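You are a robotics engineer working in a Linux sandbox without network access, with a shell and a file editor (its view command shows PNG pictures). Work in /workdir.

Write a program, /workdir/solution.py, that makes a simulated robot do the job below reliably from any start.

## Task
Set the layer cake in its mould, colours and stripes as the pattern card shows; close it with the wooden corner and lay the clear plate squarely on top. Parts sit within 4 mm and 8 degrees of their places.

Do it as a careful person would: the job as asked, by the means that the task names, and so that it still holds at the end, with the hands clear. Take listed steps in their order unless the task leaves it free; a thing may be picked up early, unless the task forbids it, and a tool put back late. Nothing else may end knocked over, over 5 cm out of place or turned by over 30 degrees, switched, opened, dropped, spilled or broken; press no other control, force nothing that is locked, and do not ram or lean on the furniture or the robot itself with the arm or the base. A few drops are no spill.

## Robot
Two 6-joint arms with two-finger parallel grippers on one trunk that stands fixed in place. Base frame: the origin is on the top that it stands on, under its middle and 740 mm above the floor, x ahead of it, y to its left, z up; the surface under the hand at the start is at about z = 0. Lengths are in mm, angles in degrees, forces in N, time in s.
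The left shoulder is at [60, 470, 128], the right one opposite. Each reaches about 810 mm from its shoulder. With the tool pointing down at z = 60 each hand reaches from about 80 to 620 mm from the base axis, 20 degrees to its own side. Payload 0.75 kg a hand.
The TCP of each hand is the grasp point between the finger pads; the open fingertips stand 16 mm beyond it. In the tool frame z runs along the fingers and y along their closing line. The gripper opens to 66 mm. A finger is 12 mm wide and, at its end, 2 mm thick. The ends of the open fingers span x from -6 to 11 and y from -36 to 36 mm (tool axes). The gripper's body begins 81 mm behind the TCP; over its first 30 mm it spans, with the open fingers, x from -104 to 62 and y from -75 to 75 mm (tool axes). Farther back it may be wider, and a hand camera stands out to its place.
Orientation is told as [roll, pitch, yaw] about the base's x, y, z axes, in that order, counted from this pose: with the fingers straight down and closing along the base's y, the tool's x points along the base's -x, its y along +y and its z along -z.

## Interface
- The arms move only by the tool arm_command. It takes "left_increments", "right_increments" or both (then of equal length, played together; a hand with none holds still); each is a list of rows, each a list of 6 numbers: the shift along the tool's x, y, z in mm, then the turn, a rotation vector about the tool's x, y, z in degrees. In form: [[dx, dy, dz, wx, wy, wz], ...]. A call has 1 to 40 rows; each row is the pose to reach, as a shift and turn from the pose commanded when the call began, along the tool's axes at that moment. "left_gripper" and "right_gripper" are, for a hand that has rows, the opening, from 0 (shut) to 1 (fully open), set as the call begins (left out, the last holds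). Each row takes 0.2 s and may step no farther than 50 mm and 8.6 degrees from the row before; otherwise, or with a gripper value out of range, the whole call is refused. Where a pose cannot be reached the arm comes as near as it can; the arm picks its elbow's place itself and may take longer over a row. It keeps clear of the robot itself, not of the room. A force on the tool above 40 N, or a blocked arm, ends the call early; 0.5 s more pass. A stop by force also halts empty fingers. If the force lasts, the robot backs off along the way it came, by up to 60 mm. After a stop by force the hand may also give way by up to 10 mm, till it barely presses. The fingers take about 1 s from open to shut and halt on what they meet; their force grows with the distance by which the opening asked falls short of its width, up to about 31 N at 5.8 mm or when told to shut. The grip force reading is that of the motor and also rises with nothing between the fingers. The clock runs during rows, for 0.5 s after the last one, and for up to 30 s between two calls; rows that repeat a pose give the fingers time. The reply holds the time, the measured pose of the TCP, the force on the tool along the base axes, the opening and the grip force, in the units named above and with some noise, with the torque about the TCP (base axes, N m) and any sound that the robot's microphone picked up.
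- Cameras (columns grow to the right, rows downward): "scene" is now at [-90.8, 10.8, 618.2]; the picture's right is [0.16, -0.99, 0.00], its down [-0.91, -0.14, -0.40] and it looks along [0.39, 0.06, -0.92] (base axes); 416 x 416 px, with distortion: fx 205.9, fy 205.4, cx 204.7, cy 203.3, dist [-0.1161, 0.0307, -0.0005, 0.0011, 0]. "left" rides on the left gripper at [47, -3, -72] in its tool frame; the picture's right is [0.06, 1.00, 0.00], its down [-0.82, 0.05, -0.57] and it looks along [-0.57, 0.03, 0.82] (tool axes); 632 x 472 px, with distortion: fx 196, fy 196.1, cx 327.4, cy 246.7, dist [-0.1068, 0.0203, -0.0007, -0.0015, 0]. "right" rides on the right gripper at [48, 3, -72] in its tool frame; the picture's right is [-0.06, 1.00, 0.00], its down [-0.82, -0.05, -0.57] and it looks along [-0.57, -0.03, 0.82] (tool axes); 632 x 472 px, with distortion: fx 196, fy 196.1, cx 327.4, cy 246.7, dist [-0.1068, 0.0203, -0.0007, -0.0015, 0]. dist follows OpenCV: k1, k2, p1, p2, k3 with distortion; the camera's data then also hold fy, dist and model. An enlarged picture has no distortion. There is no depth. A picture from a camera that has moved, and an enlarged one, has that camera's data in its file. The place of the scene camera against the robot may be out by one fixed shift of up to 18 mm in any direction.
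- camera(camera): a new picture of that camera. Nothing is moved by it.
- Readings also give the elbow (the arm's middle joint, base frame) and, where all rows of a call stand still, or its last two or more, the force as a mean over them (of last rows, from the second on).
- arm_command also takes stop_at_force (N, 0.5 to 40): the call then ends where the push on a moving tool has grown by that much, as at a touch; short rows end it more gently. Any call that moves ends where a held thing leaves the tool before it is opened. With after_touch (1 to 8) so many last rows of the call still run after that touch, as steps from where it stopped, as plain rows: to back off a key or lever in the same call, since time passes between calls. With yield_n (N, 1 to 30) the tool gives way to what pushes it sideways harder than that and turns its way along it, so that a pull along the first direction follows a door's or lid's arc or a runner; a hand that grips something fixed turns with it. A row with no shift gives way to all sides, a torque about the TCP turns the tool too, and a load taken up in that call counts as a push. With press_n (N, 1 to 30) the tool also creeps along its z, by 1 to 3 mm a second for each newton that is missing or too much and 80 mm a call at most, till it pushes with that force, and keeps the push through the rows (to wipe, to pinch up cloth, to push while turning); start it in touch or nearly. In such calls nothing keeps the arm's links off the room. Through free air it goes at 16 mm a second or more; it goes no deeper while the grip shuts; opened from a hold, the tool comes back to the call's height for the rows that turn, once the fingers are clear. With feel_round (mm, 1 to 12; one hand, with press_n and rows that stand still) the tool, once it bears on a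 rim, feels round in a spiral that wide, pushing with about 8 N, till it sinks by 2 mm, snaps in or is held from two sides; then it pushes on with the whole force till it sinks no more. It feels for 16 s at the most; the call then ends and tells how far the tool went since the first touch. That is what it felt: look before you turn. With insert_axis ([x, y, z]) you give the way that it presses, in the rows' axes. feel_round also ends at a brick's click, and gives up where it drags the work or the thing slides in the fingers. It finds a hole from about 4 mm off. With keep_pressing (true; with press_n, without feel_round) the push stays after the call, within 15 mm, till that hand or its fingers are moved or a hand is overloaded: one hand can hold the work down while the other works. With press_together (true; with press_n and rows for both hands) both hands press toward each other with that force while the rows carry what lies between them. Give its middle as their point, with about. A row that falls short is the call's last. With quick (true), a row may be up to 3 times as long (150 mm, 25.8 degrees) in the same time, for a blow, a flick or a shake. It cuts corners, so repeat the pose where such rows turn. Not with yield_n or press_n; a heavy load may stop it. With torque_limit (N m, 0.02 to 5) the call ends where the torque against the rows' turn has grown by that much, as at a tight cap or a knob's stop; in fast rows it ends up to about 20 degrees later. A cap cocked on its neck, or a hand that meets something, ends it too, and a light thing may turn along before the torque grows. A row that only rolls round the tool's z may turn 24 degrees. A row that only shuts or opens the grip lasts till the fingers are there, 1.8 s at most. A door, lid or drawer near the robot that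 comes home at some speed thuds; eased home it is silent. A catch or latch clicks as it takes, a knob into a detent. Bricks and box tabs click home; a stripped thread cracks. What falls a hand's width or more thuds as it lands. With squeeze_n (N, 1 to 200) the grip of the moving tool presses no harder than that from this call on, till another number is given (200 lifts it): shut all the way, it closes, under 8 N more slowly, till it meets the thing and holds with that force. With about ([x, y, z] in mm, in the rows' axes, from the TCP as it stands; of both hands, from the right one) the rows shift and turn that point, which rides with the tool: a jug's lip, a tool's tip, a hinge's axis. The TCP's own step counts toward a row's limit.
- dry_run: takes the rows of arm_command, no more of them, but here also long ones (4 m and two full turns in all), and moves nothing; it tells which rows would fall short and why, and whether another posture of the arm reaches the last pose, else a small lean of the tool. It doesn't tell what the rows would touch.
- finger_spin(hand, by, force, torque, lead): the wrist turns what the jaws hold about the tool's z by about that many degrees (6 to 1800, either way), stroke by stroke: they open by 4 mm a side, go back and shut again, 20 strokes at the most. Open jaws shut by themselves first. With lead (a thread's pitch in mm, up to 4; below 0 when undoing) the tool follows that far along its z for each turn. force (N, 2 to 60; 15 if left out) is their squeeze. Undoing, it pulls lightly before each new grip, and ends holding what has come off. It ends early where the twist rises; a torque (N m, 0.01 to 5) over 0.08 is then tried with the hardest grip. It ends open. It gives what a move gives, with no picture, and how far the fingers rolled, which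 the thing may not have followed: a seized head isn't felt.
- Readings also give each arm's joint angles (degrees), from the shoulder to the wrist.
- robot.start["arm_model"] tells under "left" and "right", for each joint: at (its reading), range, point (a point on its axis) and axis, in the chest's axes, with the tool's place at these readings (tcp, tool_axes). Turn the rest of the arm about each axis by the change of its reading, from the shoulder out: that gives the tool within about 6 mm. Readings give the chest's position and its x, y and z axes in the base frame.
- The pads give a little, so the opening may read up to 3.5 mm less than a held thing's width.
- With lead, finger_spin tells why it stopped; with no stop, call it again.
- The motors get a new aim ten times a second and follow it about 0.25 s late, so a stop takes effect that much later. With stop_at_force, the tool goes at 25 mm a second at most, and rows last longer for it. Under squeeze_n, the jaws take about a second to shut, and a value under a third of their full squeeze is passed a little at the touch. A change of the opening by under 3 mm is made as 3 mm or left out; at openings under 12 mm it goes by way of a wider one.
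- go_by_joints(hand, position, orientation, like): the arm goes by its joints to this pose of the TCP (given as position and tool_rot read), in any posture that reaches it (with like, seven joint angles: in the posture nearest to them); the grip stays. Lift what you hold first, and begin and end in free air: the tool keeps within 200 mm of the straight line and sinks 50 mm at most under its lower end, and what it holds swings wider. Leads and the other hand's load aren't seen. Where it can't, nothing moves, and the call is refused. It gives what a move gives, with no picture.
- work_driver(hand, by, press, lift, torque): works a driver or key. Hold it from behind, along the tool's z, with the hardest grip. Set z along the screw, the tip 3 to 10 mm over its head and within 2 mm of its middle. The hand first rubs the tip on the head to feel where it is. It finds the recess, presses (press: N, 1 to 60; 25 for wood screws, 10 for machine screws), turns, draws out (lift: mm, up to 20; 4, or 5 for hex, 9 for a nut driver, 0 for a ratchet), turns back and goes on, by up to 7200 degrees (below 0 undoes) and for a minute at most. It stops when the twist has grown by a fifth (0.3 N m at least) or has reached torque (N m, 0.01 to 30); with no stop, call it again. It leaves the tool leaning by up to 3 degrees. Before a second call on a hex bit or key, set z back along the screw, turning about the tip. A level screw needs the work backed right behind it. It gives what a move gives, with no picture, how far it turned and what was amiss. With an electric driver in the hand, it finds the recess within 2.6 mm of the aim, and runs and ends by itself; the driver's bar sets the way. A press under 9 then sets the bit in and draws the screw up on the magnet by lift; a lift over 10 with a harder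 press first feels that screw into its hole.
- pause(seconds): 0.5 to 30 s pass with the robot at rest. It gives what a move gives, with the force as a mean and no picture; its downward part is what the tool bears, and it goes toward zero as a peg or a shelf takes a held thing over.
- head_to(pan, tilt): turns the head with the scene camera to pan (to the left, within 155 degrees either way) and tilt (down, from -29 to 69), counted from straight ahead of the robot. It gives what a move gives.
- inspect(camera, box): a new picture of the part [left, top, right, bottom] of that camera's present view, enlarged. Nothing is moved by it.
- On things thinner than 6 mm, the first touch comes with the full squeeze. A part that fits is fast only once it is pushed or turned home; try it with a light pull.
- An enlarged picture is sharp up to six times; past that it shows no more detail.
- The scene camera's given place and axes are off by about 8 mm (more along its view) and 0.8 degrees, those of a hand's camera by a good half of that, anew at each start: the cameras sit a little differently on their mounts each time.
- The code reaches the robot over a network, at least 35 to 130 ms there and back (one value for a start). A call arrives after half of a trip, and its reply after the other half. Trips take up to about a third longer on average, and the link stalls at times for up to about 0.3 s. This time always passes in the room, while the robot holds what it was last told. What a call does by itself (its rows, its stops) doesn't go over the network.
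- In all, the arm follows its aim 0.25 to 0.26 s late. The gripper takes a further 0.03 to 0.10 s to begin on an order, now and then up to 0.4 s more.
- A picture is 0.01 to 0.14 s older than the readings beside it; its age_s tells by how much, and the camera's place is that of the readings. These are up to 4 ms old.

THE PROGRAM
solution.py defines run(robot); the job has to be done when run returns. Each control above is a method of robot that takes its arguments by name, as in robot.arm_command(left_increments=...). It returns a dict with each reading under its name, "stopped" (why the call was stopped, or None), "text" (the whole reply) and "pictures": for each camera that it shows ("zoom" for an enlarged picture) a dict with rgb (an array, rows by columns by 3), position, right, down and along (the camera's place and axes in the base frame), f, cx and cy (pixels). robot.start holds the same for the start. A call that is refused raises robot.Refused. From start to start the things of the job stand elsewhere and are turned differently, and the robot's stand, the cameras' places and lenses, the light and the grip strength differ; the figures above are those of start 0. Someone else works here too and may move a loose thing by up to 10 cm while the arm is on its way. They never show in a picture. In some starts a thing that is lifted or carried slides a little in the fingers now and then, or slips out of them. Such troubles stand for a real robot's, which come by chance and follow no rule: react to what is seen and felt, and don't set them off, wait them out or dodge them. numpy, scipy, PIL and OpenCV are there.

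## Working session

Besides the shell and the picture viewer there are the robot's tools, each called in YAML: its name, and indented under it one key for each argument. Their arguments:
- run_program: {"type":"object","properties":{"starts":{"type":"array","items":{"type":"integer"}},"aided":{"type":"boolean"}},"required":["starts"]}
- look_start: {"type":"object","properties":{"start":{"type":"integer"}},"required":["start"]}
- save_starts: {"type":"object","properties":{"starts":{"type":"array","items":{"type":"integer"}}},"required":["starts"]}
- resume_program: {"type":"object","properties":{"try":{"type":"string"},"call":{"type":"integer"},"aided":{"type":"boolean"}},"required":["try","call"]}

Start 0 reads:
clock: 0.0
left_position: [335.7, 108.0, 221.1]
left_tool_rot: [0.8, 0.5, -0.3]
left_force: [-1.2, 0.1, -0.4]
left_wrist_torque: [0.03, 0.05, 0.01]
left_finger_gap: 66.1
left_grasp_force: 0.0
left_joint angles: [52.7, 20.3, 0.0, 63.6, 0.0, 97.1, 52.3]
left_elbow: [157.1, 343.1, 389.0]
right_position: [320.0, -148.4, 222.0]
right_tool_rot: [-0.7, 0.5, 0.3]
right_force: [-1.3, 0.3, 0.0]
right_wrist_torque: [-0.04, -0.01, -0.02]
right_finger_gap: 66.1
right_grasp_force: 0.0
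right_joint angles: [51.1, 11.2, 0.0, 76.8, 0.0, 92.9, 50.7]
right_elbow: [132.9, -378.8, 411.1]
chest position: [-0.1, 0.1, 128.0]
chest axes: [[1.0, 0.0, 0.0], [0.0, 1.0, 0.0], [0.0, 0.0, 1.0]]
head pan, tilt: [8.9, 66.6]
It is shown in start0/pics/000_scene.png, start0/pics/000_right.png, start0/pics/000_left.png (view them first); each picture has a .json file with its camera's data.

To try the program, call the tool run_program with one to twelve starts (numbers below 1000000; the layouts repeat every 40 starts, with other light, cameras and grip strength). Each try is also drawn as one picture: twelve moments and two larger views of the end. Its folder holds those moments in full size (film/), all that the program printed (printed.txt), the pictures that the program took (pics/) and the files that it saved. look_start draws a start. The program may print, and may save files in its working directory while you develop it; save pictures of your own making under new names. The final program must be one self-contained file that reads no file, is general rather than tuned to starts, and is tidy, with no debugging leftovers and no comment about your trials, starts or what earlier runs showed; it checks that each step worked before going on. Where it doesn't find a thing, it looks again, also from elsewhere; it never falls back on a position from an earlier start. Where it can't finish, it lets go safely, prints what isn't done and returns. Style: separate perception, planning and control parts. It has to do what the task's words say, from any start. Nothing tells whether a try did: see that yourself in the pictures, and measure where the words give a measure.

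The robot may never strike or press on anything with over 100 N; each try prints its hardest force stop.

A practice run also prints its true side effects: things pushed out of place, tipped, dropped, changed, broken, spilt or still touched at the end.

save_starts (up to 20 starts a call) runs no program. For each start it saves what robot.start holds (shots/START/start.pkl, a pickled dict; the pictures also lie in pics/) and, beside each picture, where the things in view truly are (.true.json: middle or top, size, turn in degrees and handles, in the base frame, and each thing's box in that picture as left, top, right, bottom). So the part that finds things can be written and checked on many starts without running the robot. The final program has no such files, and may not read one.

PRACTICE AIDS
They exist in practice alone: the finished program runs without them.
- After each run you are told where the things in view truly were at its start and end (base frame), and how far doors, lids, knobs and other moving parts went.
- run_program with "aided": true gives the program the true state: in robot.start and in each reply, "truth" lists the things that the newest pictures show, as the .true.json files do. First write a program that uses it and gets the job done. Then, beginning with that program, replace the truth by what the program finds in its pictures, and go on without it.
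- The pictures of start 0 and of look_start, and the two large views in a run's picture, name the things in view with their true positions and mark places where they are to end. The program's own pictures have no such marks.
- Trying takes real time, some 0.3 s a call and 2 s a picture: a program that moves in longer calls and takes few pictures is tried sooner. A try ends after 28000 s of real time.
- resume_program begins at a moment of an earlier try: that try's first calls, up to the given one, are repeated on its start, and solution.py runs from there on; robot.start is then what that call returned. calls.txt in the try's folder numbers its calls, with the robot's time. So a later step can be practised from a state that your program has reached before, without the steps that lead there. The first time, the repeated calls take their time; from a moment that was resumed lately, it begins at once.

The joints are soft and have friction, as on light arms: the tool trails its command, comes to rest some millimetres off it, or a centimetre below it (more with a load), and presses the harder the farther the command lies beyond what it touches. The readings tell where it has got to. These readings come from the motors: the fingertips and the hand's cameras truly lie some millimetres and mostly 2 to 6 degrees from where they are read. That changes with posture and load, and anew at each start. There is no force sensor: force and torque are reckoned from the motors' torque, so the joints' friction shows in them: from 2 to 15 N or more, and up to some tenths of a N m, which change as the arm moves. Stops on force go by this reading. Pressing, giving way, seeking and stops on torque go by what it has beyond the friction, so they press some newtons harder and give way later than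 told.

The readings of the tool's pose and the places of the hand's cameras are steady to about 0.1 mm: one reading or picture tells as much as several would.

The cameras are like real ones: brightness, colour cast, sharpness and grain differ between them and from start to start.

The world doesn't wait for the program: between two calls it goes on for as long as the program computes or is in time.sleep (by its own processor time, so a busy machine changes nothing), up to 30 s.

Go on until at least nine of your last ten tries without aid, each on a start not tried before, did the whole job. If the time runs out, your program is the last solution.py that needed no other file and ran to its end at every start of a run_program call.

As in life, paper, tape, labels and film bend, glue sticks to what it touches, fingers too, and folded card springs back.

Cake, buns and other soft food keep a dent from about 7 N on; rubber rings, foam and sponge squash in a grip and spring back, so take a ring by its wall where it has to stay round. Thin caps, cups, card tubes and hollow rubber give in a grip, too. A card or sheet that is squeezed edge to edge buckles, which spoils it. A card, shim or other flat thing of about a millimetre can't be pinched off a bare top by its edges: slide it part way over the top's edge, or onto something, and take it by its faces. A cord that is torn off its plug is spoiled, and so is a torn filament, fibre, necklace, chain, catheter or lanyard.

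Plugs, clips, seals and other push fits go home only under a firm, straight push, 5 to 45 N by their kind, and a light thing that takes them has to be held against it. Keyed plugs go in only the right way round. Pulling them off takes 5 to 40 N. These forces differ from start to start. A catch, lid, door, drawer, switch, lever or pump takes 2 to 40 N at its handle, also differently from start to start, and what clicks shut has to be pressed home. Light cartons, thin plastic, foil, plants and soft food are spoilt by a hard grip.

```bash
cd /workdir; ls -laR . | head -50; cat start0/pics/*.json; nproc; free -g; python3 -c "import cv2, numpy, scipy; print(cv2.__version__, numpy.__version__, scipy.__version__)"
```

```text
.:
total 16
drwxr-xr-x  4 agent agent 4096 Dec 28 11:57 .
drwxr-xr-x 22 root  root  4096 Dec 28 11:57 ..
drwxr-xr-x  2 agent agent 4096 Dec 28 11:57 pics
drwxr-xr-x  3 agent agent 4096 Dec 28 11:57 start0

./pics:
total 8
drwxr-xr-x 2 agent agent 4096 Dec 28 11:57 .
drwxr-xr-x 4 agent agent 4096 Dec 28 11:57 ..

./start0:
total 12
drwxr-xr-x 3 agent agent 4096 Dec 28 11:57 .
drwxr-xr-x 4 agent agent 4096 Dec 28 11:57 ..
drwxr-xr-x 2 agent agent 4096 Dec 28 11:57 pics

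./start0/pics:
total 1148
drwxr-xr-x 2 agent agent   4096 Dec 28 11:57 .
drwxr-xr-x 3 agent agent   4096 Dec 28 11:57 ..
-rw-r--r-- 1 agent agent    274 Jan  1  1970 000_left.json
-rw-r--r-- 1 agent agent 497756 Jan  1  1970 000_left.png
-rw-r--r-- 1 agent agent    278 Jan  1  1970 000_right.json
-rw-r--r-- 1 agent agent 397142 Jan  1  1970 000_right.png
-rw-r--r-- 1 agent agent    273 Jan  1  1970 000_scene.json
-rw-r--r-- 1 agent agent 254846 Jan  1  1970 000_scene.png
{"position": [288.8, 104.6, 293.4], "right": [-0.054, 0.9984, 0.0158], "down": [0.8228, 0.0355, 0.5673], "along": [0.5659, 0.0437, -0.8233], "f": 196.0, "cx": 327.4, "cy": 246.7, "fy": 196.1, "dist": [-0.1068, 0.0203, -0.0007, -0.0015, 0], "model": "radial", "age_s": 0.019}{"position": [272.8, -144.9, 293.9], "right": [0.0544, 0.9984, -0.0103], "down": [0.8228, -0.0389, 0.5671], "along": [0.5658, -0.0393, -0.8236], "f": 196.0, "cx": 327.4, "cy": 246.7, "fy": 196.1, "dist": [-0.1068, 0.0203, -0.0007, -0.0015, 0], "model": "radial", "age_s": 0.045}{"position": [-90.8, 10.8, 618.2], "right": [0.1551, -0.9879, 0.0], "down": [-0.9066, -0.1423, -0.3973], "along": [0.3925, 0.0616, -0.9177], "f": 205.9, "cx": 204.7, "cy": 203.3, "fy": 205.4, "dist": [-0.1161, 0.0307, -0.0005, 0.0011, 0], "model": "radial", "age_s": 0.018}2
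               total        used        free      shared  buff/cache   available
Mem:               3           0           3           0           0           3
Swap:              0           0           0
4.12.0 2.3.5 1.16.1
```

View /workdir/start0/pics/000_scene.png

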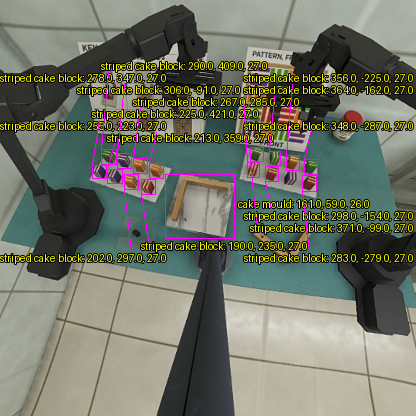

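View /workdir/start0/pics/000_right.png

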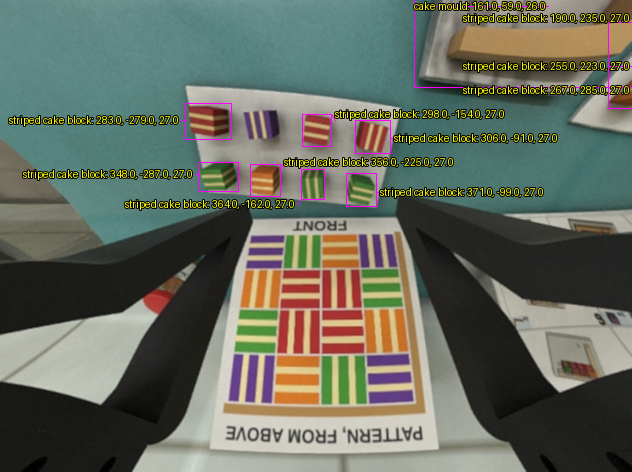

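View /workdir/start0/pics/000_left.png

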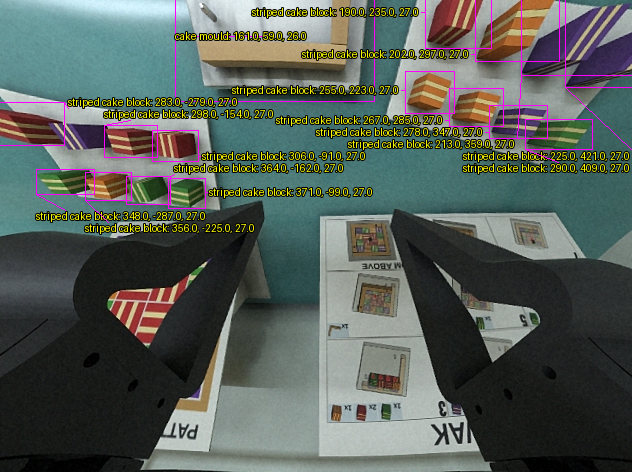

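save_starts:
  starts: [0,1,2,3,4,5,6,7,8,9,10,11,12,13,14,15,16,17,18,19]

```text
shots/0: start.pkl, pics/000_scene.true.json, pics/000_right.true.json, pics/000_left.true.json
shots/1: start.pkl, pics/000_scene.true.json, pics/000_right.true.json, pics/000_left.true.json
shots/2: start.pkl, pics/000_scene.true.json, pics/000_right.true.json, pics/000_left.true.json
shots/3: start.pkl, pics/000_scene.true.json, pics/000_right.true.json, pics/000_left.true.json
shots/4: start.pkl, pics/000_scene.true.json, pics/000_right.true.json, pics/000_left.true.json
shots/5: start.pkl, pics/000_scene.true.json, pics/000_right.true.json, pics/000_left.true.json
shots/6: start.pkl, pics/000_scene.true.json, pics/000_right.true.json, pics/000_left.true.json
shots/7: start.pkl, pics/000_scene.true.json, pics/000_right.true.json, pics/000_left.true.json
shots/8: start.pkl, pics/000_scene.true.json, pics/000_right.true.json, pics/000_left.true.json
shots/9: start.pkl, pics/000_scene.true.json, pics/000_right.true.json, pics/000_left.true.json
shots/10: start.pkl, pics/000_scene.true.json, pics/000_right.true.json, pics/000_left.true.json
shots/11: start.pkl, pics/000_scene.true.json, pics/000_right.true.json, pics/000_left.true.json
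shots/12: start.pkl, pics/000_scene.true.json, pics/000_right.true.json, pics/000_left.true.json
shots/13: start.pkl, pics/000_scene.true.json, pics/000_right.true.json, pics/000_left.true.json
shots/14: start.pkl, pics/000_scene.true.json, pics/000_right.true.json, pics/000_left.true.json
shots/15: start.pkl, pics/000_scene.true.json, pics/000_right.true.json, pics/000_left.true.json
shots/16: start.pkl, pics/000_scene.true.json, pics/000_right.true.json, pics/000_left.true.json
shots/17: start.pkl, pics/000_scene.true.json, pics/000_right.true.json, pics/000_left.true.json
shots/18: start.pkl, pics/000_scene.true.json, pics/000_right.true.json, pics/000_left.true.json
shots/19: start.pkl, pics/000_scene.true.json, pics/000_right.true.json, pics/000_left.true.json
```

look_start:
  start: 1

```text
clock: 0.0
left_position: [394.8, 469.5, 203.0]
left_tool_rot: [0.1, 0.9, 0.0]
left_force: [-0.3, 0.9, -0.3]
left_wrist_torque: [-0.01, -0.04, 0.03]
left_finger_gap: 66.0
left_grasp_force: 0.1
left_joint angles: [0.2, -3.8, 0.0, 99.3, -0.1, 85.5, 0.1]
left_elbow: [98.9, 469.9, 430.9]
right_position: [303.7, -363.3, 308.2]
right_tool_rot: [-0.3, 0.5, 0.0]
right_force: [-0.3, -0.7, -0.5]
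right_wrist_torque: [0.0, 0.01, -0.03]
right_finger_gap: 66.0
right_grasp_force: 0.0
right_joint angles: [23.6, -15.4, 0.0, 91.0, -0.1, 105.1, 23.6]
right_elbow: [40.1, -478.9, 433.1]
chest position: [-0.3, -0.0, 128.3]
chest axes: [[1.0, 0.0004, 0.0], [-0.0004, 1.0, 0.0], [0.0, 0.0, 1.0]]
head pan, tilt: [-7.2, 58.2]
pictures: runs/002_start1/pics/000_scene.png, runs/002_start1/pics/000_right.png, runs/002_start1/pics/000_left.png
```

```bash
cd /workdir; ls -R shots/0 runs; cat shots/0/pics/000_scene.true.json; echo; python3 -c "
import pickle
d=pickle.load(open('shots/0/start.pkl','rb'))
for k,v in d.items():
    if k=='pictures':
        for c,p in v.items(): print(c,{a:(b.shape if hasattr(b,'shape') else b) for a,b in p.items()})
    else: print(k,repr(v))
"
```

```text
runs:
002_start1

runs/002_start1:
pics

runs/002_start1/pics:
000_left.json
000_left.png
000_right.json
000_right.png
000_scene.json
000_scene.png

shots/0:
pics
start.pkl

shots/0/pics:
000_left.json
000_left.png
000_left.true.json
000_right.json
000_right.png
000_right.true.json
000_scene.json
000_scene.png
000_scene.true.json
{"time_s": 0.0, "things": [{"name": "cake mould", "centre": [161.0, 59.0, 26.0], "size": [180.0, 180.0, 52.0], "yaw": -93.0, "tilt": 0, "foot_top_z": [0.0, 52.0], "box": [165, 174, 234, 238]}, {"name": "striped cake block", "centre": [213.0, 359.0, 27.0], "size": [27.0, 27.0, 40.0], "yaw": -5.0, "tilt": 0, "foot_top_z": [7.0, 47.0], "box": [107, 169, 122, 183]}, {"name": "striped cake block", "centre": [348.0, -287.0, 27.0], "size": [27.0, 27.0, 40.0], "yaw": -92.0, "tilt": 0, "foot_top_z": [7.0, 47.0], "box": [304, 159, 317, 174]}, {"name": "striped cake block", "centre": [255.0, 223.0, 27.0], "size": [27.0, 27.0, 40.0], "yaw": -103.0, "tilt": 0, "foot_top_z": [7.0, 47.0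], "box": [149, 163, 163, 178]}, {"name": "striped cake block", "centre": [225.0, 421.0, 27.0], "size": [27.0, 27.0, 40.0], "yaw": -1.0, "tilt": 0, "foot_top_z": [7.0, 47.0], "box": [92, 165, 106, 178]}, {"name": "striped cake block", "centre": [267.0, 285.0, 27.0], "size": [27.0, 27.0, 40.0], "yaw": -97.0, "tilt": 0, "foot_top_z": [7.0, 47.0], "box": [133, 158, 147, 173]}, {"name": "striped cake block", "centre": [298.0, -154.0, 27.0], "size": [27.0, 27.0, 40.0], "yaw": -101.0, "tilt": 0, "foot_top_z": [7.0, 47.0], "box": [265, 166, 278, 181]}, {"name": "striped cake block", "centre": [190.0, 235.0, 27.0], "size": [27.0, 27.0, 40.0], "yaw": -7.0, "tilt": 0, "foot_top_z": [7.0, 47.0], "box": [141, 179, 155, 194]}, {"name": "striped cake block", "centre": [364.0, -162.0, 27.0], "size": [27.0, 27.0, 40.0], "yaw": 2.0, "tilt": 0, "foot_top_z": [7.0, 47.0], "box": [269, 151, 280, 165]}, {"name": "striped cake block", "centre": [371.0, -99.0, 27.0], "size": [27.0, 27.0, 40.0], "yaw": -103.0, "tilt": 0, "foot_top_z": [7.0, 47.0], "box": [250, 147, 263, 161]}, {"name": "striped cake block", "centre": [283.0, -279.0, 27.0], "size": [27.0, 27.0, 40.0], "yaw": -103.0, "tilt": 0, "foot_top_z": [7.0, 47.0], "box": [302, 175, 316, 191]}, {"name": "striped cake block", "centre": [306.0, -91.0, 27.0], "size": [27.0, 27.0, 40.0], "yaw": -10.0, "tilt": 0, "foot_top_z": [7.0, 47.0], "box": [247, 162, 259, 177]}, {"name": "striped cake block", "centre": [356.0, -225.0, 27.0], "size": [27.0, 27.0, 40.0], "yaw": -98.0, "tilt": 0, "foot_top_z": [7.0, 47.0], "box": [286, 155, 299, 170]}, {"name": "striped cake block", "centre": [278.0, 347.0, 27.0], "size": [27.0, 27.0, 40.0], "yaw": -93.0, "tilt": 0, "foot_top_z": [7.0, 47.0], "box": [117, 153, 131, 168]}, {"name": "striped cake block", "centre":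 [202.0, 297.0, 27.0], "size": [27.0, 27.0, 40.0], "yaw": -92.0, "tilt": 0, "foot_top_z": [7.0, 47.0], "box": [124, 174, 138, 189]}, {"name": "striped cake block", "centre": [290.0, 409.0, 27.0], "size": [27.0, 27.0, 40.0], "yaw": -96.0, "tilt": 0, "foot_top_z": [7.0, 47.0], "box": [101, 149, 116, 164]}]}
stopped None
text 'clock: 0.0\nleft_position: [335.7, 108.0, 221.1]\nleft_tool_rot: [0.8, 0.5, -0.3]\nleft_force: [-1.2, 0.1, -0.4]\nleft_wrist_torque: [0.03, 0.05, 0.01]\nleft_finger_gap: 66.1\nleft_grasp_force: 0.0\nleft_joint angles: [52.7, 20.3, 0.0, 63.6, 0.0, 97.1, 52.3]\nleft_elbow: [157.1, 343.1, 389.0]\nright_position: [320.0, -148.4, 222.0]\nright_tool_rot: [-0.7, 0.5, 0.3]\nright_force: [-1.3, 0.3, 0.0]\nright_wrist_torque: [-0.04, -0.01, -0.02]\nright_finger_gap: 66.1\nright_grasp_force: 0.0\nright_joint angles: [51.1, 11.2, 0.0, 76.8, 0.0, 92.9, 50.7]\nright_elbow: [132.9, -378.8, 411.1]\nchest position: [-0.1, 0.1, 128.0]\nchest axes: [[1.0, 0.0, 0.0], [0.0, 1.0, 0.0], [0.0, 0.0, 1.0]]\nhead pan, tilt: [8.9, 66.6]'
clock 0.0
left_position [335.7, 108.0, 221.1]
left_tool_rot [0.8, 0.5, -0.3]
left_force [-1.2, 0.1, -0.4]
left_wrist_torque [0.03, 0.05, 0.01]
left_finger_gap 66.1
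left_grasp_force 0.0
left_joint angles [52.7, 20.3, 0.0, 63.6, 0.0, 97.1, 52.3]
left_elbow [157.1, 343.1, 389.0]
right_position [320.0, -148.4, 222.0]
right_tool_rot [-0.7, 0.5, 0.3]
right_force [-1.3, 0.3, 0.0]
right_wrist_torque [-0.04, -0.01, -0.02]
right_finger_gap 66.1
right_grasp_force 0.0
right_joint angles [51.1, 11.2, 0.0, 76.8, 0.0, 92.9, 50.7]
right_elbow [132.9, -378.8, 411.1]
chest position [-0.1, 0.1, 128.0]
chest axes [[1.0, 0.0, 0.0], [0.0, 1.0, 0.0], [0.0, 0.0, 1.0]]
head pan, tilt [8.9, 66.6]
scene {'position': (3,), 'right': (3,), 'down': (3,), 'along': (3,), 'f': 205.9, 'cx': 204.7, 'cy': 203.3, 'fy': 205.4, 'dist': (5,), 'model': 'radial', 'age_s': 0.018, 'rgb': (416, 416, 3)}
right {'position': (3,), 'right': (3,), 'down': (3,), 'along': (3,), 'f': 196.0, 'cx': 327.4, 'cy': 246.7, 'fy': 196.1, 'dist': (5,), 'model': 'radial', 'age_s': 0.045, 'rgb': (472, 632, 3)}
left {'position': (3,), 'right': (3,), 'down': (3,), 'along': (3,), 'f': 196.0, 'cx': 327.4, 'cy': 246.7, 'fy': 196.1, 'dist': (5,), 'model': 'radial', 'age_s': 0.019, 'rgb': (472, 632, 3)}
arm_model {'left': {'at': [52.72, 20.3, 0.0, 63.59, -0.01, 97.09, 52.33], 'range': [[-175.0, 175.0], [-104.0, 70.0], [0.0, 0.0], [2.0, 178.0], [-175.0, 175.0], [-105.0, 126.0], [-175.0, 175.0]], 'point': [[60.0, 470.0, -48.0], [60.0, 470.0, 0.0], [60.0, 470.0, 0.0], [156.9, 342.7, 260.7], [277.3, 184.5, 282.0], [337.6, 105.4, 292.7], [336.5, 106.8, 188.0]], 'axis': [[0.0, 0.0, -1.0], [0.7957, 0.6057, 0.0], [0.0, 0.0, 0.0], [0.7957, 0.6057, 0.0], [-0.6023, 0.7911, -0.1065], [0.7956, 0.6058, 0.0002], [0.0102, -0.0138, 0.9999]], 'slides': [False, False, False, False, False, False, False], 'tcp': [335.6, 108.1, 93.0], 'tool_axes': [[-0.9999, 0.0059, 0.0095], [0.006, 0.9999, 0.0137], [-0.0094, 0.0138, -0.9999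]]}, 'right': {'at': [51.06, 11.18, 0.0, 76.75, 0.03, 92.94, 50.74], 'range': [[-175.0, 175.0], [-104.0, 70.0], [0.0, 0.0], [2.0, 178.0], [-175.0, 175.0], [-105.0, 126.0], [-175.0, 175.0]], 'point': [[60.0, -470.0, -48.0], [60.0, -470.0, 0.0], [60.0, -470.0, 0.0], [133.3, -379.3, 282.8], [258.9, -223.9, 290.0], [321.7, -146.1, 293.6], [320.6, -147.3, 188.9]], 'axis': [[0.0, 0.0, 1.0], [-0.7778, 0.6285, 0.0], [0.0, 0.0, 0.0], [-0.7778, 0.6285, 0.0], [0.628, 0.7773, 0.0361], [-0.7779, 0.6284, 0.0006], [-0.01, -0.0114, -0.9999]], 'slides': [False, False, False, False, False, False, False], 'tcp': [319.8, -148.4, 93.9], 'tool_axes': [[-0.9999, -0.0049, 0.0092], [-0.005, 0.9999, -0.0114], [-0.0092, -0.0114, -0.9999]]}}
```

save_starts:
  starts: [20,21,22,23,24,25,26,27,28,29,30,31,32,33,34,35,36,37,38,39]

```text
shots/20: start.pkl, pics/000_scene.true.json, pics/000_right.true.json, pics/000_left.true.json
shots/21: start.pkl, pics/000_scene.true.json, pics/000_right.true.json, pics/000_left.true.json
shots/22: start.pkl, pics/000_scene.true.json, pics/000_right.true.json, pics/000_left.true.json
shots/23: start.pkl, pics/000_scene.true.json, pics/000_right.true.json, pics/000_left.true.json
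shots/24: start.pkl, pics/000_scene.true.json, pics/000_right.true.json, pics/000_left.true.json
shots/25: start.pkl, pics/000_scene.true.json, pics/000_right.true.json, pics/000_left.true.json
shots/26: start.pkl, pics/000_scene.true.json, pics/000_right.true.json, pics/000_left.true.json
shots/27: start.pkl, pics/000_scene.true.json, pics/000_right.true.json, pics/000_left.true.json
shots/28: start.pkl, pics/000_scene.true.json, pics/000_right.true.json, pics/000_left.true.json
shots/29: start.pkl, pics/000_scene.true.json, pics/000_right.true.json, pics/000_left.true.json
shots/30: start.pkl, pics/000_scene.true.json, pics/000_right.true.json, pics/000_left.true.json
shots/31: start.pkl, pics/000_scene.true.json, pics/000_right.true.json, pics/000_left.true.json
shots/32: start.pkl, pics/000_scene.true.json, pics/000_right.true.json, pics/000_left.true.json
shots/33: start.pkl, pics/000_scene.true.json, pics/000_right.true.json, pics/000_left.true.json
shots/34: start.pkl, pics/000_scene.true.json, pics/000_right.true.json, pics/000_left.true.json
shots/35: start.pkl, pics/000_scene.true.json, pics/000_right.true.json, pics/000_left.true.json
shots/36: start.pkl, pics/000_scene.true.json, pics/000_right.true.json, pics/000_left.true.json
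shots/37: start.pkl, pics/000_scene.true.json, pics/000_right.true.json, pics/000_left.true.json
shots/38: start.pkl, pics/000_scene.true.json, pics/000_right.true.json, pics/000_left.true.json
shots/39: start.pkl, pics/000_scene.true.json, pics/000_right.true.json, pics/000_left.true.json
```

```bash
cd /workdir; mkdir -p dev view; cat > dev/mont.py <<'E'
import sys, cv2, numpy as np
def mont(files, out, cols=3, scale=1.0):
    ims=[cv2.imread(f) if isinstance(f,str) else f for f in files]
    ims=[cv2.resize(i,None,fx=scale,fy=scale,interpolation=cv2.INTER_CUBIC if scale>1 else cv2.INTER_AREA) for i in ims]
    h=max(i.shape[0] for i in ims); w=max(i.shape[1] for i in ims)
    rows=(len(ims)+cols-1)//cols
    M=np.zeros((rows*h,cols*w,3),np.uint8)
    for k,i in enumerate(ims):
        M[(k//cols)*h:(k//cols)*h+i.shape[0],(k%cols)*w:(k%cols)*w+i.shape[1]]=i
    cv2.imwrite(out,M)
if __name__=='__main__':
    mont(sys.argv[4:],sys.argv[1],int(sys.argv[2]),float(sys.argv[3]))
E
python3 - <<'E'
import sys; sys.path.insert(0,'dev')
from mont import mont
import cv2
mont([cv2.imread(f'shots/{i}/pics/000_scene.png')[:300] for i in range(6)],'view/a.png',3,1.6)
E
```

```text
(no output)
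```

View /workdir/view/a.png

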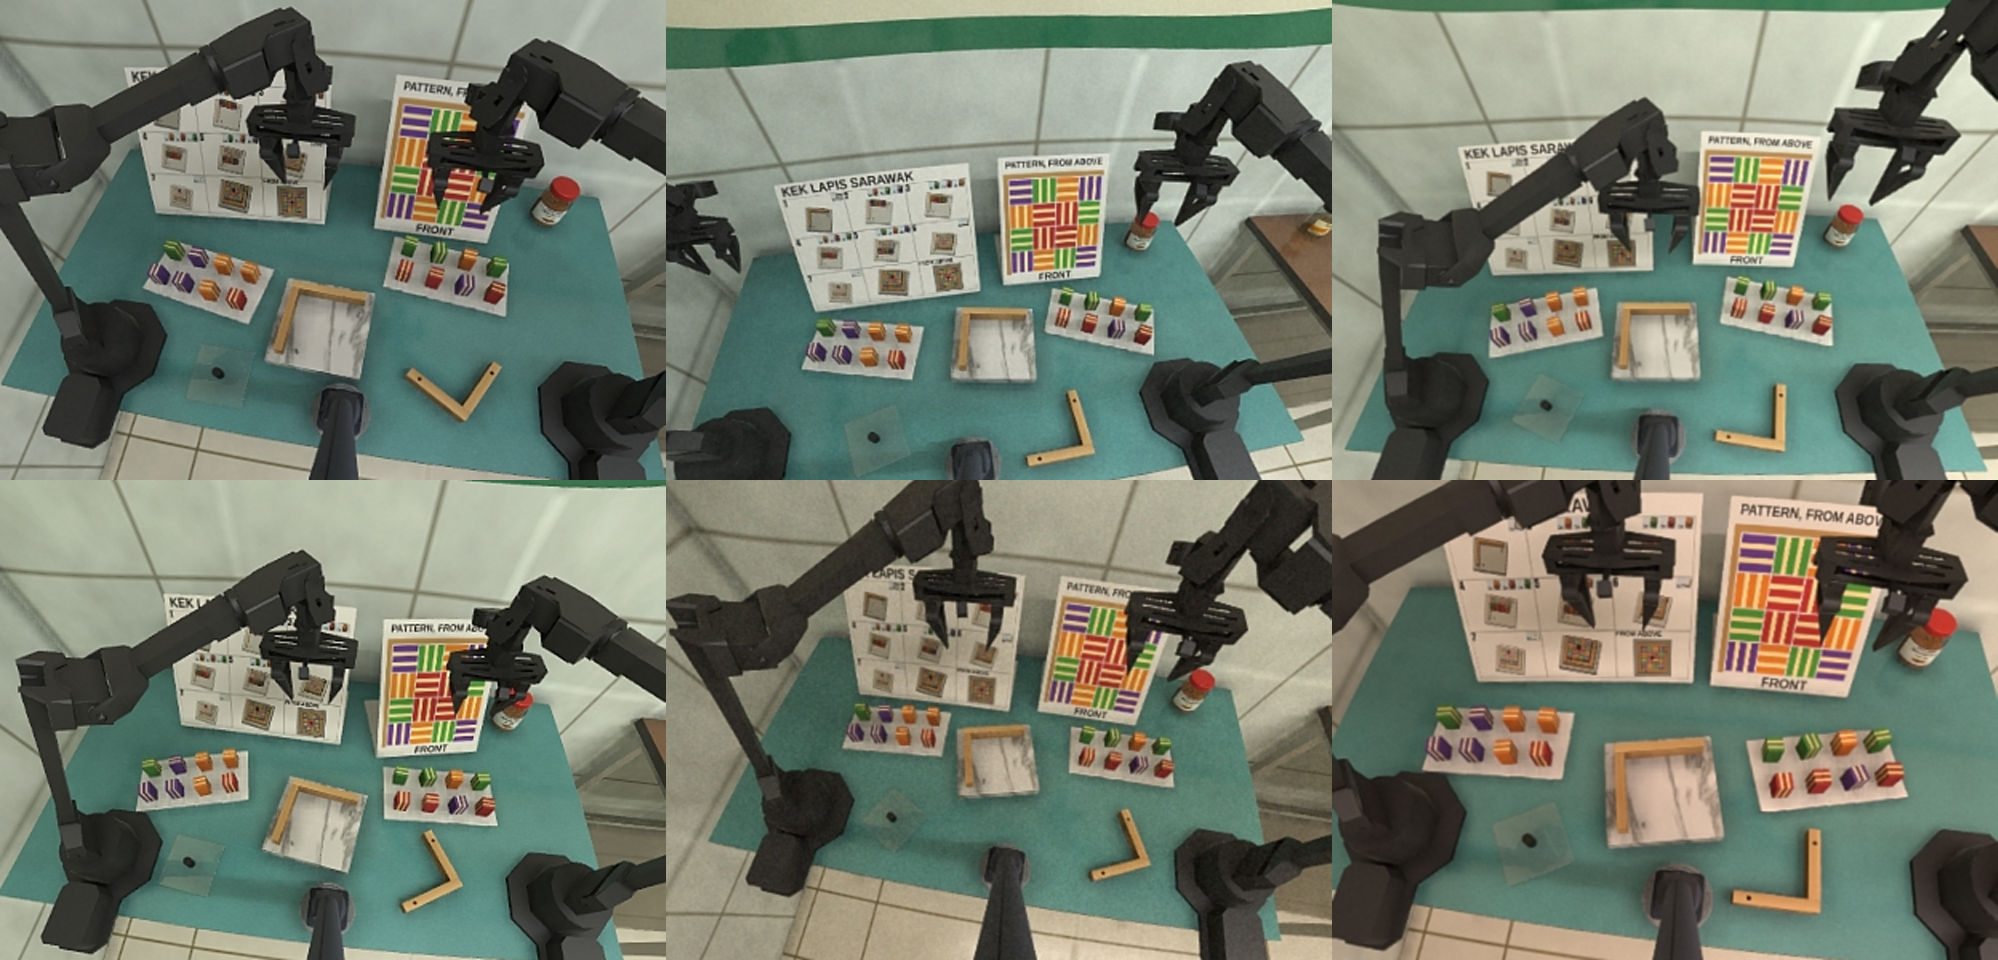

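```bash
cd /workdir; python3 - <<'E'
import sys; sys.path.insert(0,'dev')
from mont import mont
import cv2
mont([cv2.imread(f'shots/{i}/pics/000_scene.png')[:330] for i in range(6,26)],'view/a.png',5,0.96)
mont([cv2.imread(f'shots/{i}/pics/000_scene.png')[:330] for i in range(26,40)],'view/b.png',5,0.96)
import json,pickle
names=set()
for i in range(40):
    d=pickle.load(open(f'shots/{i}/start.pkl','rb'))
    th={}
    for c in ('scene','left','right'):
        for t in json.load(open(f'shots/{i}/pics/000_{c}.true.json'))['things']:
            th[(t['name'],tuple(t['centre']))]=t
    print(i,[(t['name'],t['centre'],t['yaw'],t['size']) for t in th.values() if 'block' not in t['name']], d['left_position'],d['right_position'],d['head pan, tilt'],d['pictures']['scene']['f'],d['pictures']['left']['f'],d['pictures']['scene']['position'], set(tuple(t['size']) for t in th.values() if 'block' in t['name']))
E
```

```text
0 [('cake mould', [161.0, 59.0, 26.0], -93.0, [180.0, 180.0, 52.0])] [335.7, 108.0, 221.1] [320.0, -148.4, 222.0] [8.9, 66.6] 205.9 196.0 [-90.8  10.8 618.2] {(27.0, 27.0, 40.0)}
1 [('cake mould', [255.0, -71.0, 26.0], -98.0, [180.0, 180.0, 52.0])] [394.8, 469.5, 203.0] [303.7, -363.3, 308.2] [-7.2, 58.2] 198.1 196.0 [-77.  -10.6 629.5] {(27.0, 27.0, 40.0)}
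2 [('cake mould', [207.0, 11.0, 26.0], -89.0, [180.0, 180.0, 52.0])] [287.8, 15.3, 220.3] [308.4, -283.1, 330.8] [1.3, 61.3] 189.2 196.0 [-81.2   1.8 625.1] {(27.0, 27.0, 40.0)}
3 [('cake mould', [180.0, 41.0, 26.0], -100.0, [180.0, 180.0, 52.0])] [344.7, 72.0, 220.6] [347.1, -230.1, 222.3] [6.1, 63.1] 191.9 196.0 [-84.5   8.  622.7] {(27.0, 27.0, 40.0)}
4 [('cake mould', [253.0, 59.0, 26.0], -76.0, [180.0, 180.0, 52.0])] [330.5, 121.9, 270.9] [299.6, -187.2, 293.0] [8.5, 68.2] 180.6 196.0 [-93.6  10.  616.3] {(27.0, 27.0, 40.0)}
5 [('cake mould', [175.0, 44.0, 26.0], -79.0, [180.0, 180.0, 52.0])] [331.0, 120.6, 220.9] [306.7, -174.4, 253.4] [6.9, 68.8] 246.8 196.0 [-94.3   7.9 615.6] {(27.0, 27.0, 40.0)}
6 [('cake mould', [166.0, 56.0, 26.0], -84.0, [180.0, 180.0, 52.0])] [347.7, 53.7, 220.6] [438.0, -333.8, 222.0] [6.5, 68.8] 197.1 196.0 [-94.2   7.4 615.6] {(27.0, 27.0, 40.0)}
7 [('cake mould', [183.0, 62.0, 26.0], -85.0, [180.0, 180.0, 52.0])] [326.1, 134.0, 221.5] [363.3, -204.6, 221.9] [2.5, 67.5] 180.6 196.0 [-91.6   2.9 617.1] {(27.0, 27.0, 40.0)}
8 [('cake mould', [223.0, 44.0, 26.0], -86.0, [180.0, 180.0, 52.0])] [280.9, 65.0, 276.1] [354.7, -219.2, 222.1] [2.7, 68.8] 202.7 196.0 [-93.9   3.2 615.7] {(27.0, 27.0, 40.0)}
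9 [('cake mould', [251.0, -21.0, 26.0], -87.0, [180.0, 180.0, 52.0])] [288.4, 12.1, 220.6] [421.8, -376.1, 222.4] [-1.9, 68.8] 190.0 196.0 [-93.8  -2.3 615.6] {(27.0, 27.0, 40.0)}
10 [('cake mould', [194.0, 68.0, 26.0], -93.0, [180.0, 180.0, 52.0])] [319.9, 148.3, 221.3] [369.3, -193.4, 221.7] [6.8, 68.8] 221.7 196.0 [-94.2   7.8 615.7] {(27.0, 27.0, 40.0)}
11 [('cake mould', [165.0, 58.0, 26.0], -89.0, [180.0, 180.0, 52.0])] [346.2, 67.2, 220.3] [298.2, -189.2, 282.3] [3.4, 64.8] 216.5 196.0 [-87.1   4.4 620.4] {(27.0, 27.0, 40.0)}
12 [('cake mould', [185.0, 65.0, 26.0], -89.0, [180.0, 180.0, 52.0])] [365.0, 202.0, 221.4] [273.4, -93.1, 274.1] [8.1, 67.1] 215.8 196.0 [-91.6   9.7 617.5] {(27.0, 27.0, 40.0)}
13 [('cake mould', [211.0, 32.0, 26.0], -90.0, [180.0, 180.0, 52.0])] [328.8, 125.4, 221.5] [296.3, -192.5, 280.7] [6.4, 65.2] 239.3 196.0 [-88.    8.  619.9] {(27.0, 27.0, 40.0)}
14 [('cake mould', [257.0, 42.0, 26.0], -83.0, [180.0, 180.0, 52.0])] [332.7, 116.9, 251.7] [292.2, -199.4, 308.8] [5.8, 66.4] 211.0 196.0 [-90.    7.  618.4] {(27.0, 27.0, 40.0)}
15 [('cake mould', [210.0, 68.0, 26.0], -88.0, [180.0, 180.0, 52.0])] [370.2, 192.3, 221.5] [324.2, -138.9, 249.3] [8.2, 68.8] 248.1 196.0 [-94.4   9.4 615.6] {(27.0, 27.0, 40.0)}
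16 [('cake mould', [211.0, 63.0, 26.0], -92.0, [180.0, 180.0, 52.0])] [332.8, 116.7, 251.8] [311.9, -165.4, 261.8] [10.0, 67.1] 183.4 196.0 [-91.9  12.  617.6] {(27.0, 27.0, 40.0)}
17 [('cake mould', [263.0, 36.0, 26.0], -83.0, [180.0, 180.0, 52.0])] [344.8, 72.6, 220.6] [305.9, -175.9, 246.3] [1.7, 66.5] 205.3 196.0 [-89.9   2.1 618.4] {(27.0, 27.0, 40.0)}
18 [('cake mould', [247.0, 34.0, 26.0], -88.0, [180.0, 180.0, 52.0])] [344.0, 74.4, 220.6] [341.6, -239.4, 222.7] [6.3, 68.8] 191.1 196.0 [-94.1   7.3 615.7] {(27.0, 27.0, 40.0)}
19 [('cake mould', [207.0, 47.0, 26.0], -97.0, [180.0, 180.0, 52.0])] [336.6, 102.7, 221.0] [316.1, -156.7, 221.8] [7.8, 68.5] 217.5 196.0 [-93.8   9.1 615.9] {(27.0, 27.0, 40.0)}
20 [('cake mould', [162.0, -62.0, 26.0], -90.0, [180.0, 180.0, 52.0])] [288.3, -1.1, 219.6] [257.6, -377.8, 250.4] [-5.2, 68.8] 194.9 196.0 [-94.   -6.1 615.7] {(27.0, 27.0, 40.0)}
21 [('cake mould', [233.0, -58.0, 26.0], -85.0, [180.0, 180.0, 52.0])] [396.8, 470.7, 294.1] [297.7, -377.7, 299.1] [-5.7, 68.8] 243.4 196.0 [-94.   -6.6 615.6] {(27.0, 27.0, 40.0)}
22 [('cake mould', [223.0, 44.0, 26.0], -83.0, [180.0, 180.0, 52.0])] [335.7, 105.9, 220.9] [367.7, -197.2, 222.0] [7.0, 68.3] 244.8 196.0 [-93.5   8.1 616.1] {(27.0, 27.0, 40.0)}
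23 [('cake mould', [263.0, -33.0, 26.0], -78.0, [180.0, 180.0, 52.0])] [396.3, 469.1, 262.9] [309.9, -418.2, 268.8] [-4.3, 68.8] 181.1 196.0 [-94.   -4.9 615.7] {(27.0, 27.0, 40.0)}
24 [('cake mould', [185.0, 32.0, 26.0], -93.0, [180.0, 180.0, 52.0])] [341.2, 87.0, 220.9] [374.6, -274.6, 222.7] [3.4, 67.0] 186.2 196.0 [-90.8   4.1 617.7] {(27.0, 27.0, 40.0)}
25 [('cake mould', [260.0, 76.0, 26.0], -92.0, [180.0, 180.0, 52.0])] [342.1, 84.9, 220.6] [355.1, -218.9, 222.1] [6.4, 65.0] 199.4 196.0 [-87.7   8.1 620.2] {(27.0, 27.0, 40.0)}
26 [('cake mould', [232.0, -6.0, 26.0], -98.0, [180.0, 180.0, 52.0])] [287.7, 9.8, 220.0] [294.2, -296.6, 344.4] [0.0, 64.9] 243.4 196.0 [-87.   -0.  620.4] {(27.0, 27.0, 40.0)}
27 [('cake mould', [257.0, 50.0, 26.0], -81.0, [180.0, 180.0, 52.0])] [334.5, 111.3, 250.3] [304.5, -178.6, 291.6] [4.5, 63.5] 231.0 196.0 [-85.1   5.8 622.1] {(27.0, 27.0, 40.0)}
28 [('cake mould', [171.0, -4.0, 26.0], -104.0, [180.0, 180.0, 52.0])] [348.3, 53.8, 220.4] [298.2, -293.4, 327.6] [-0.6, 68.7] 237.0 196.0 [-9.360e+01 -6.000e-01  6.157e+02] {(27.0, 27.0, 40.0)}
29 [('cake mould', [210.0, -32.0, 26.0], -92.0, [180.0, 180.0, 52.0])] [288.4, -0.9, 220.2] [304.2, -287.1, 296.1] [-4.7, 64.3] 228.4 196.0 [-86.3  -6.  621.1] {(27.0, 27.0, 40.0)}
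30 [('cake mould', [211.0, 51.0, 26.0], -97.0, [180.0, 180.0, 52.0])] [284.5, 45.6, 268.4] [331.3, -254.5, 251.1] [3.6, 67.2] 208.3 196.0 [-91.3   4.3 617.4] {(27.0, 27.0, 40.0)}
31 [('cake mould', [230.0, 11.0, 26.0], -91.0, [180.0, 180.0, 52.0])] [350.5, 40.0, 220.3] [402.8, -344.1, 222.1] [-4.4, 68.8] 214.1 196.0 [-94.   -5.1 615.6] {(27.0, 27.0, 40.0)}
32 [('cake mould', [250.0, 62.0, 26.0], -95.0, [180.0, 180.0, 52.0])] [346.6, 63.7, 220.9] [351.9, -224.0, 222.0] [3.3, 65.8] 215.5 196.0 [-88.7   4.1 619.2] {(27.0, 27.0, 40.0)}
33 [('cake mould', [196.0, 9.0, 26.0], -100.0, [180.0, 180.0, 52.0])] [343.8, 74.7, 220.5] [280.5, -214.9, 310.5] [0.1, 67.5] 228.7 196.0 [-9.150e+01  1.000e-01  6.171e+02] {(27.0, 27.0, 40.0)}
34 [('cake mould', [248.0, -75.0, 26.0], -88.0, [180.0, 180.0, 52.0])] [395.4, 469.4, 202.9] [303.4, -359.4, 324.7] [-8.3, 68.8] 198.6 196.0 [-94.4  -9.6 615.6] {(27.0, 27.0, 40.0)}
35 [('cake mould', [263.0, 48.0, 26.0], -101.0, [180.0, 180.0, 52.0])] [344.5, 74.3, 220.5] [365.2, -201.8, 222.2] [7.3, 68.8] 183.2 196.0 [-94.3   8.3 615.6] {(27.0, 27.0, 40.0)}
36 [('cake mould', [169.0, 54.0, 26.0], -92.0, [180.0, 180.0, 52.0])] [343.8, 76.0, 220.4] [367.1, -196.5, 221.9] [8.8, 61.8] 208.1 196.0 [-82.9  11.9 624.5] {(27.0, 27.0, 40.0)}
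37 [('cake mould', [242.0, 47.0, 26.0], -101.0, [180.0, 180.0, 52.0])] [341.0, 88.9, 251.3] [322.6, -141.1, 221.7] [6.6, 65.9] 250.6 196.0 [-89.3   8.1 619. ] {(27.0, 27.0, 40.0)}
38 [('cake mould', [251.0, 54.0, 26.0], -92.0, [180.0, 180.0, 52.0])] [278.2, 76.3, 273.9] [345.1, -234.5, 222.4] [4.8, 66.0] 222.5 196.0 [-89.1   6.  619. ] {(27.0, 27.0, 40.0)}
39 [('cake mould', [233.0, 8.0, 26.0], -94.0, [180.0, 180.0, 52.0])] [287.9, 17.7, 220.6] [296.6, -295.3, 324.0] [2.2, 62.2] 216.1 196.0 [-82.6   3.  623.9] {(27.0, 27.0, 40.0)}
```

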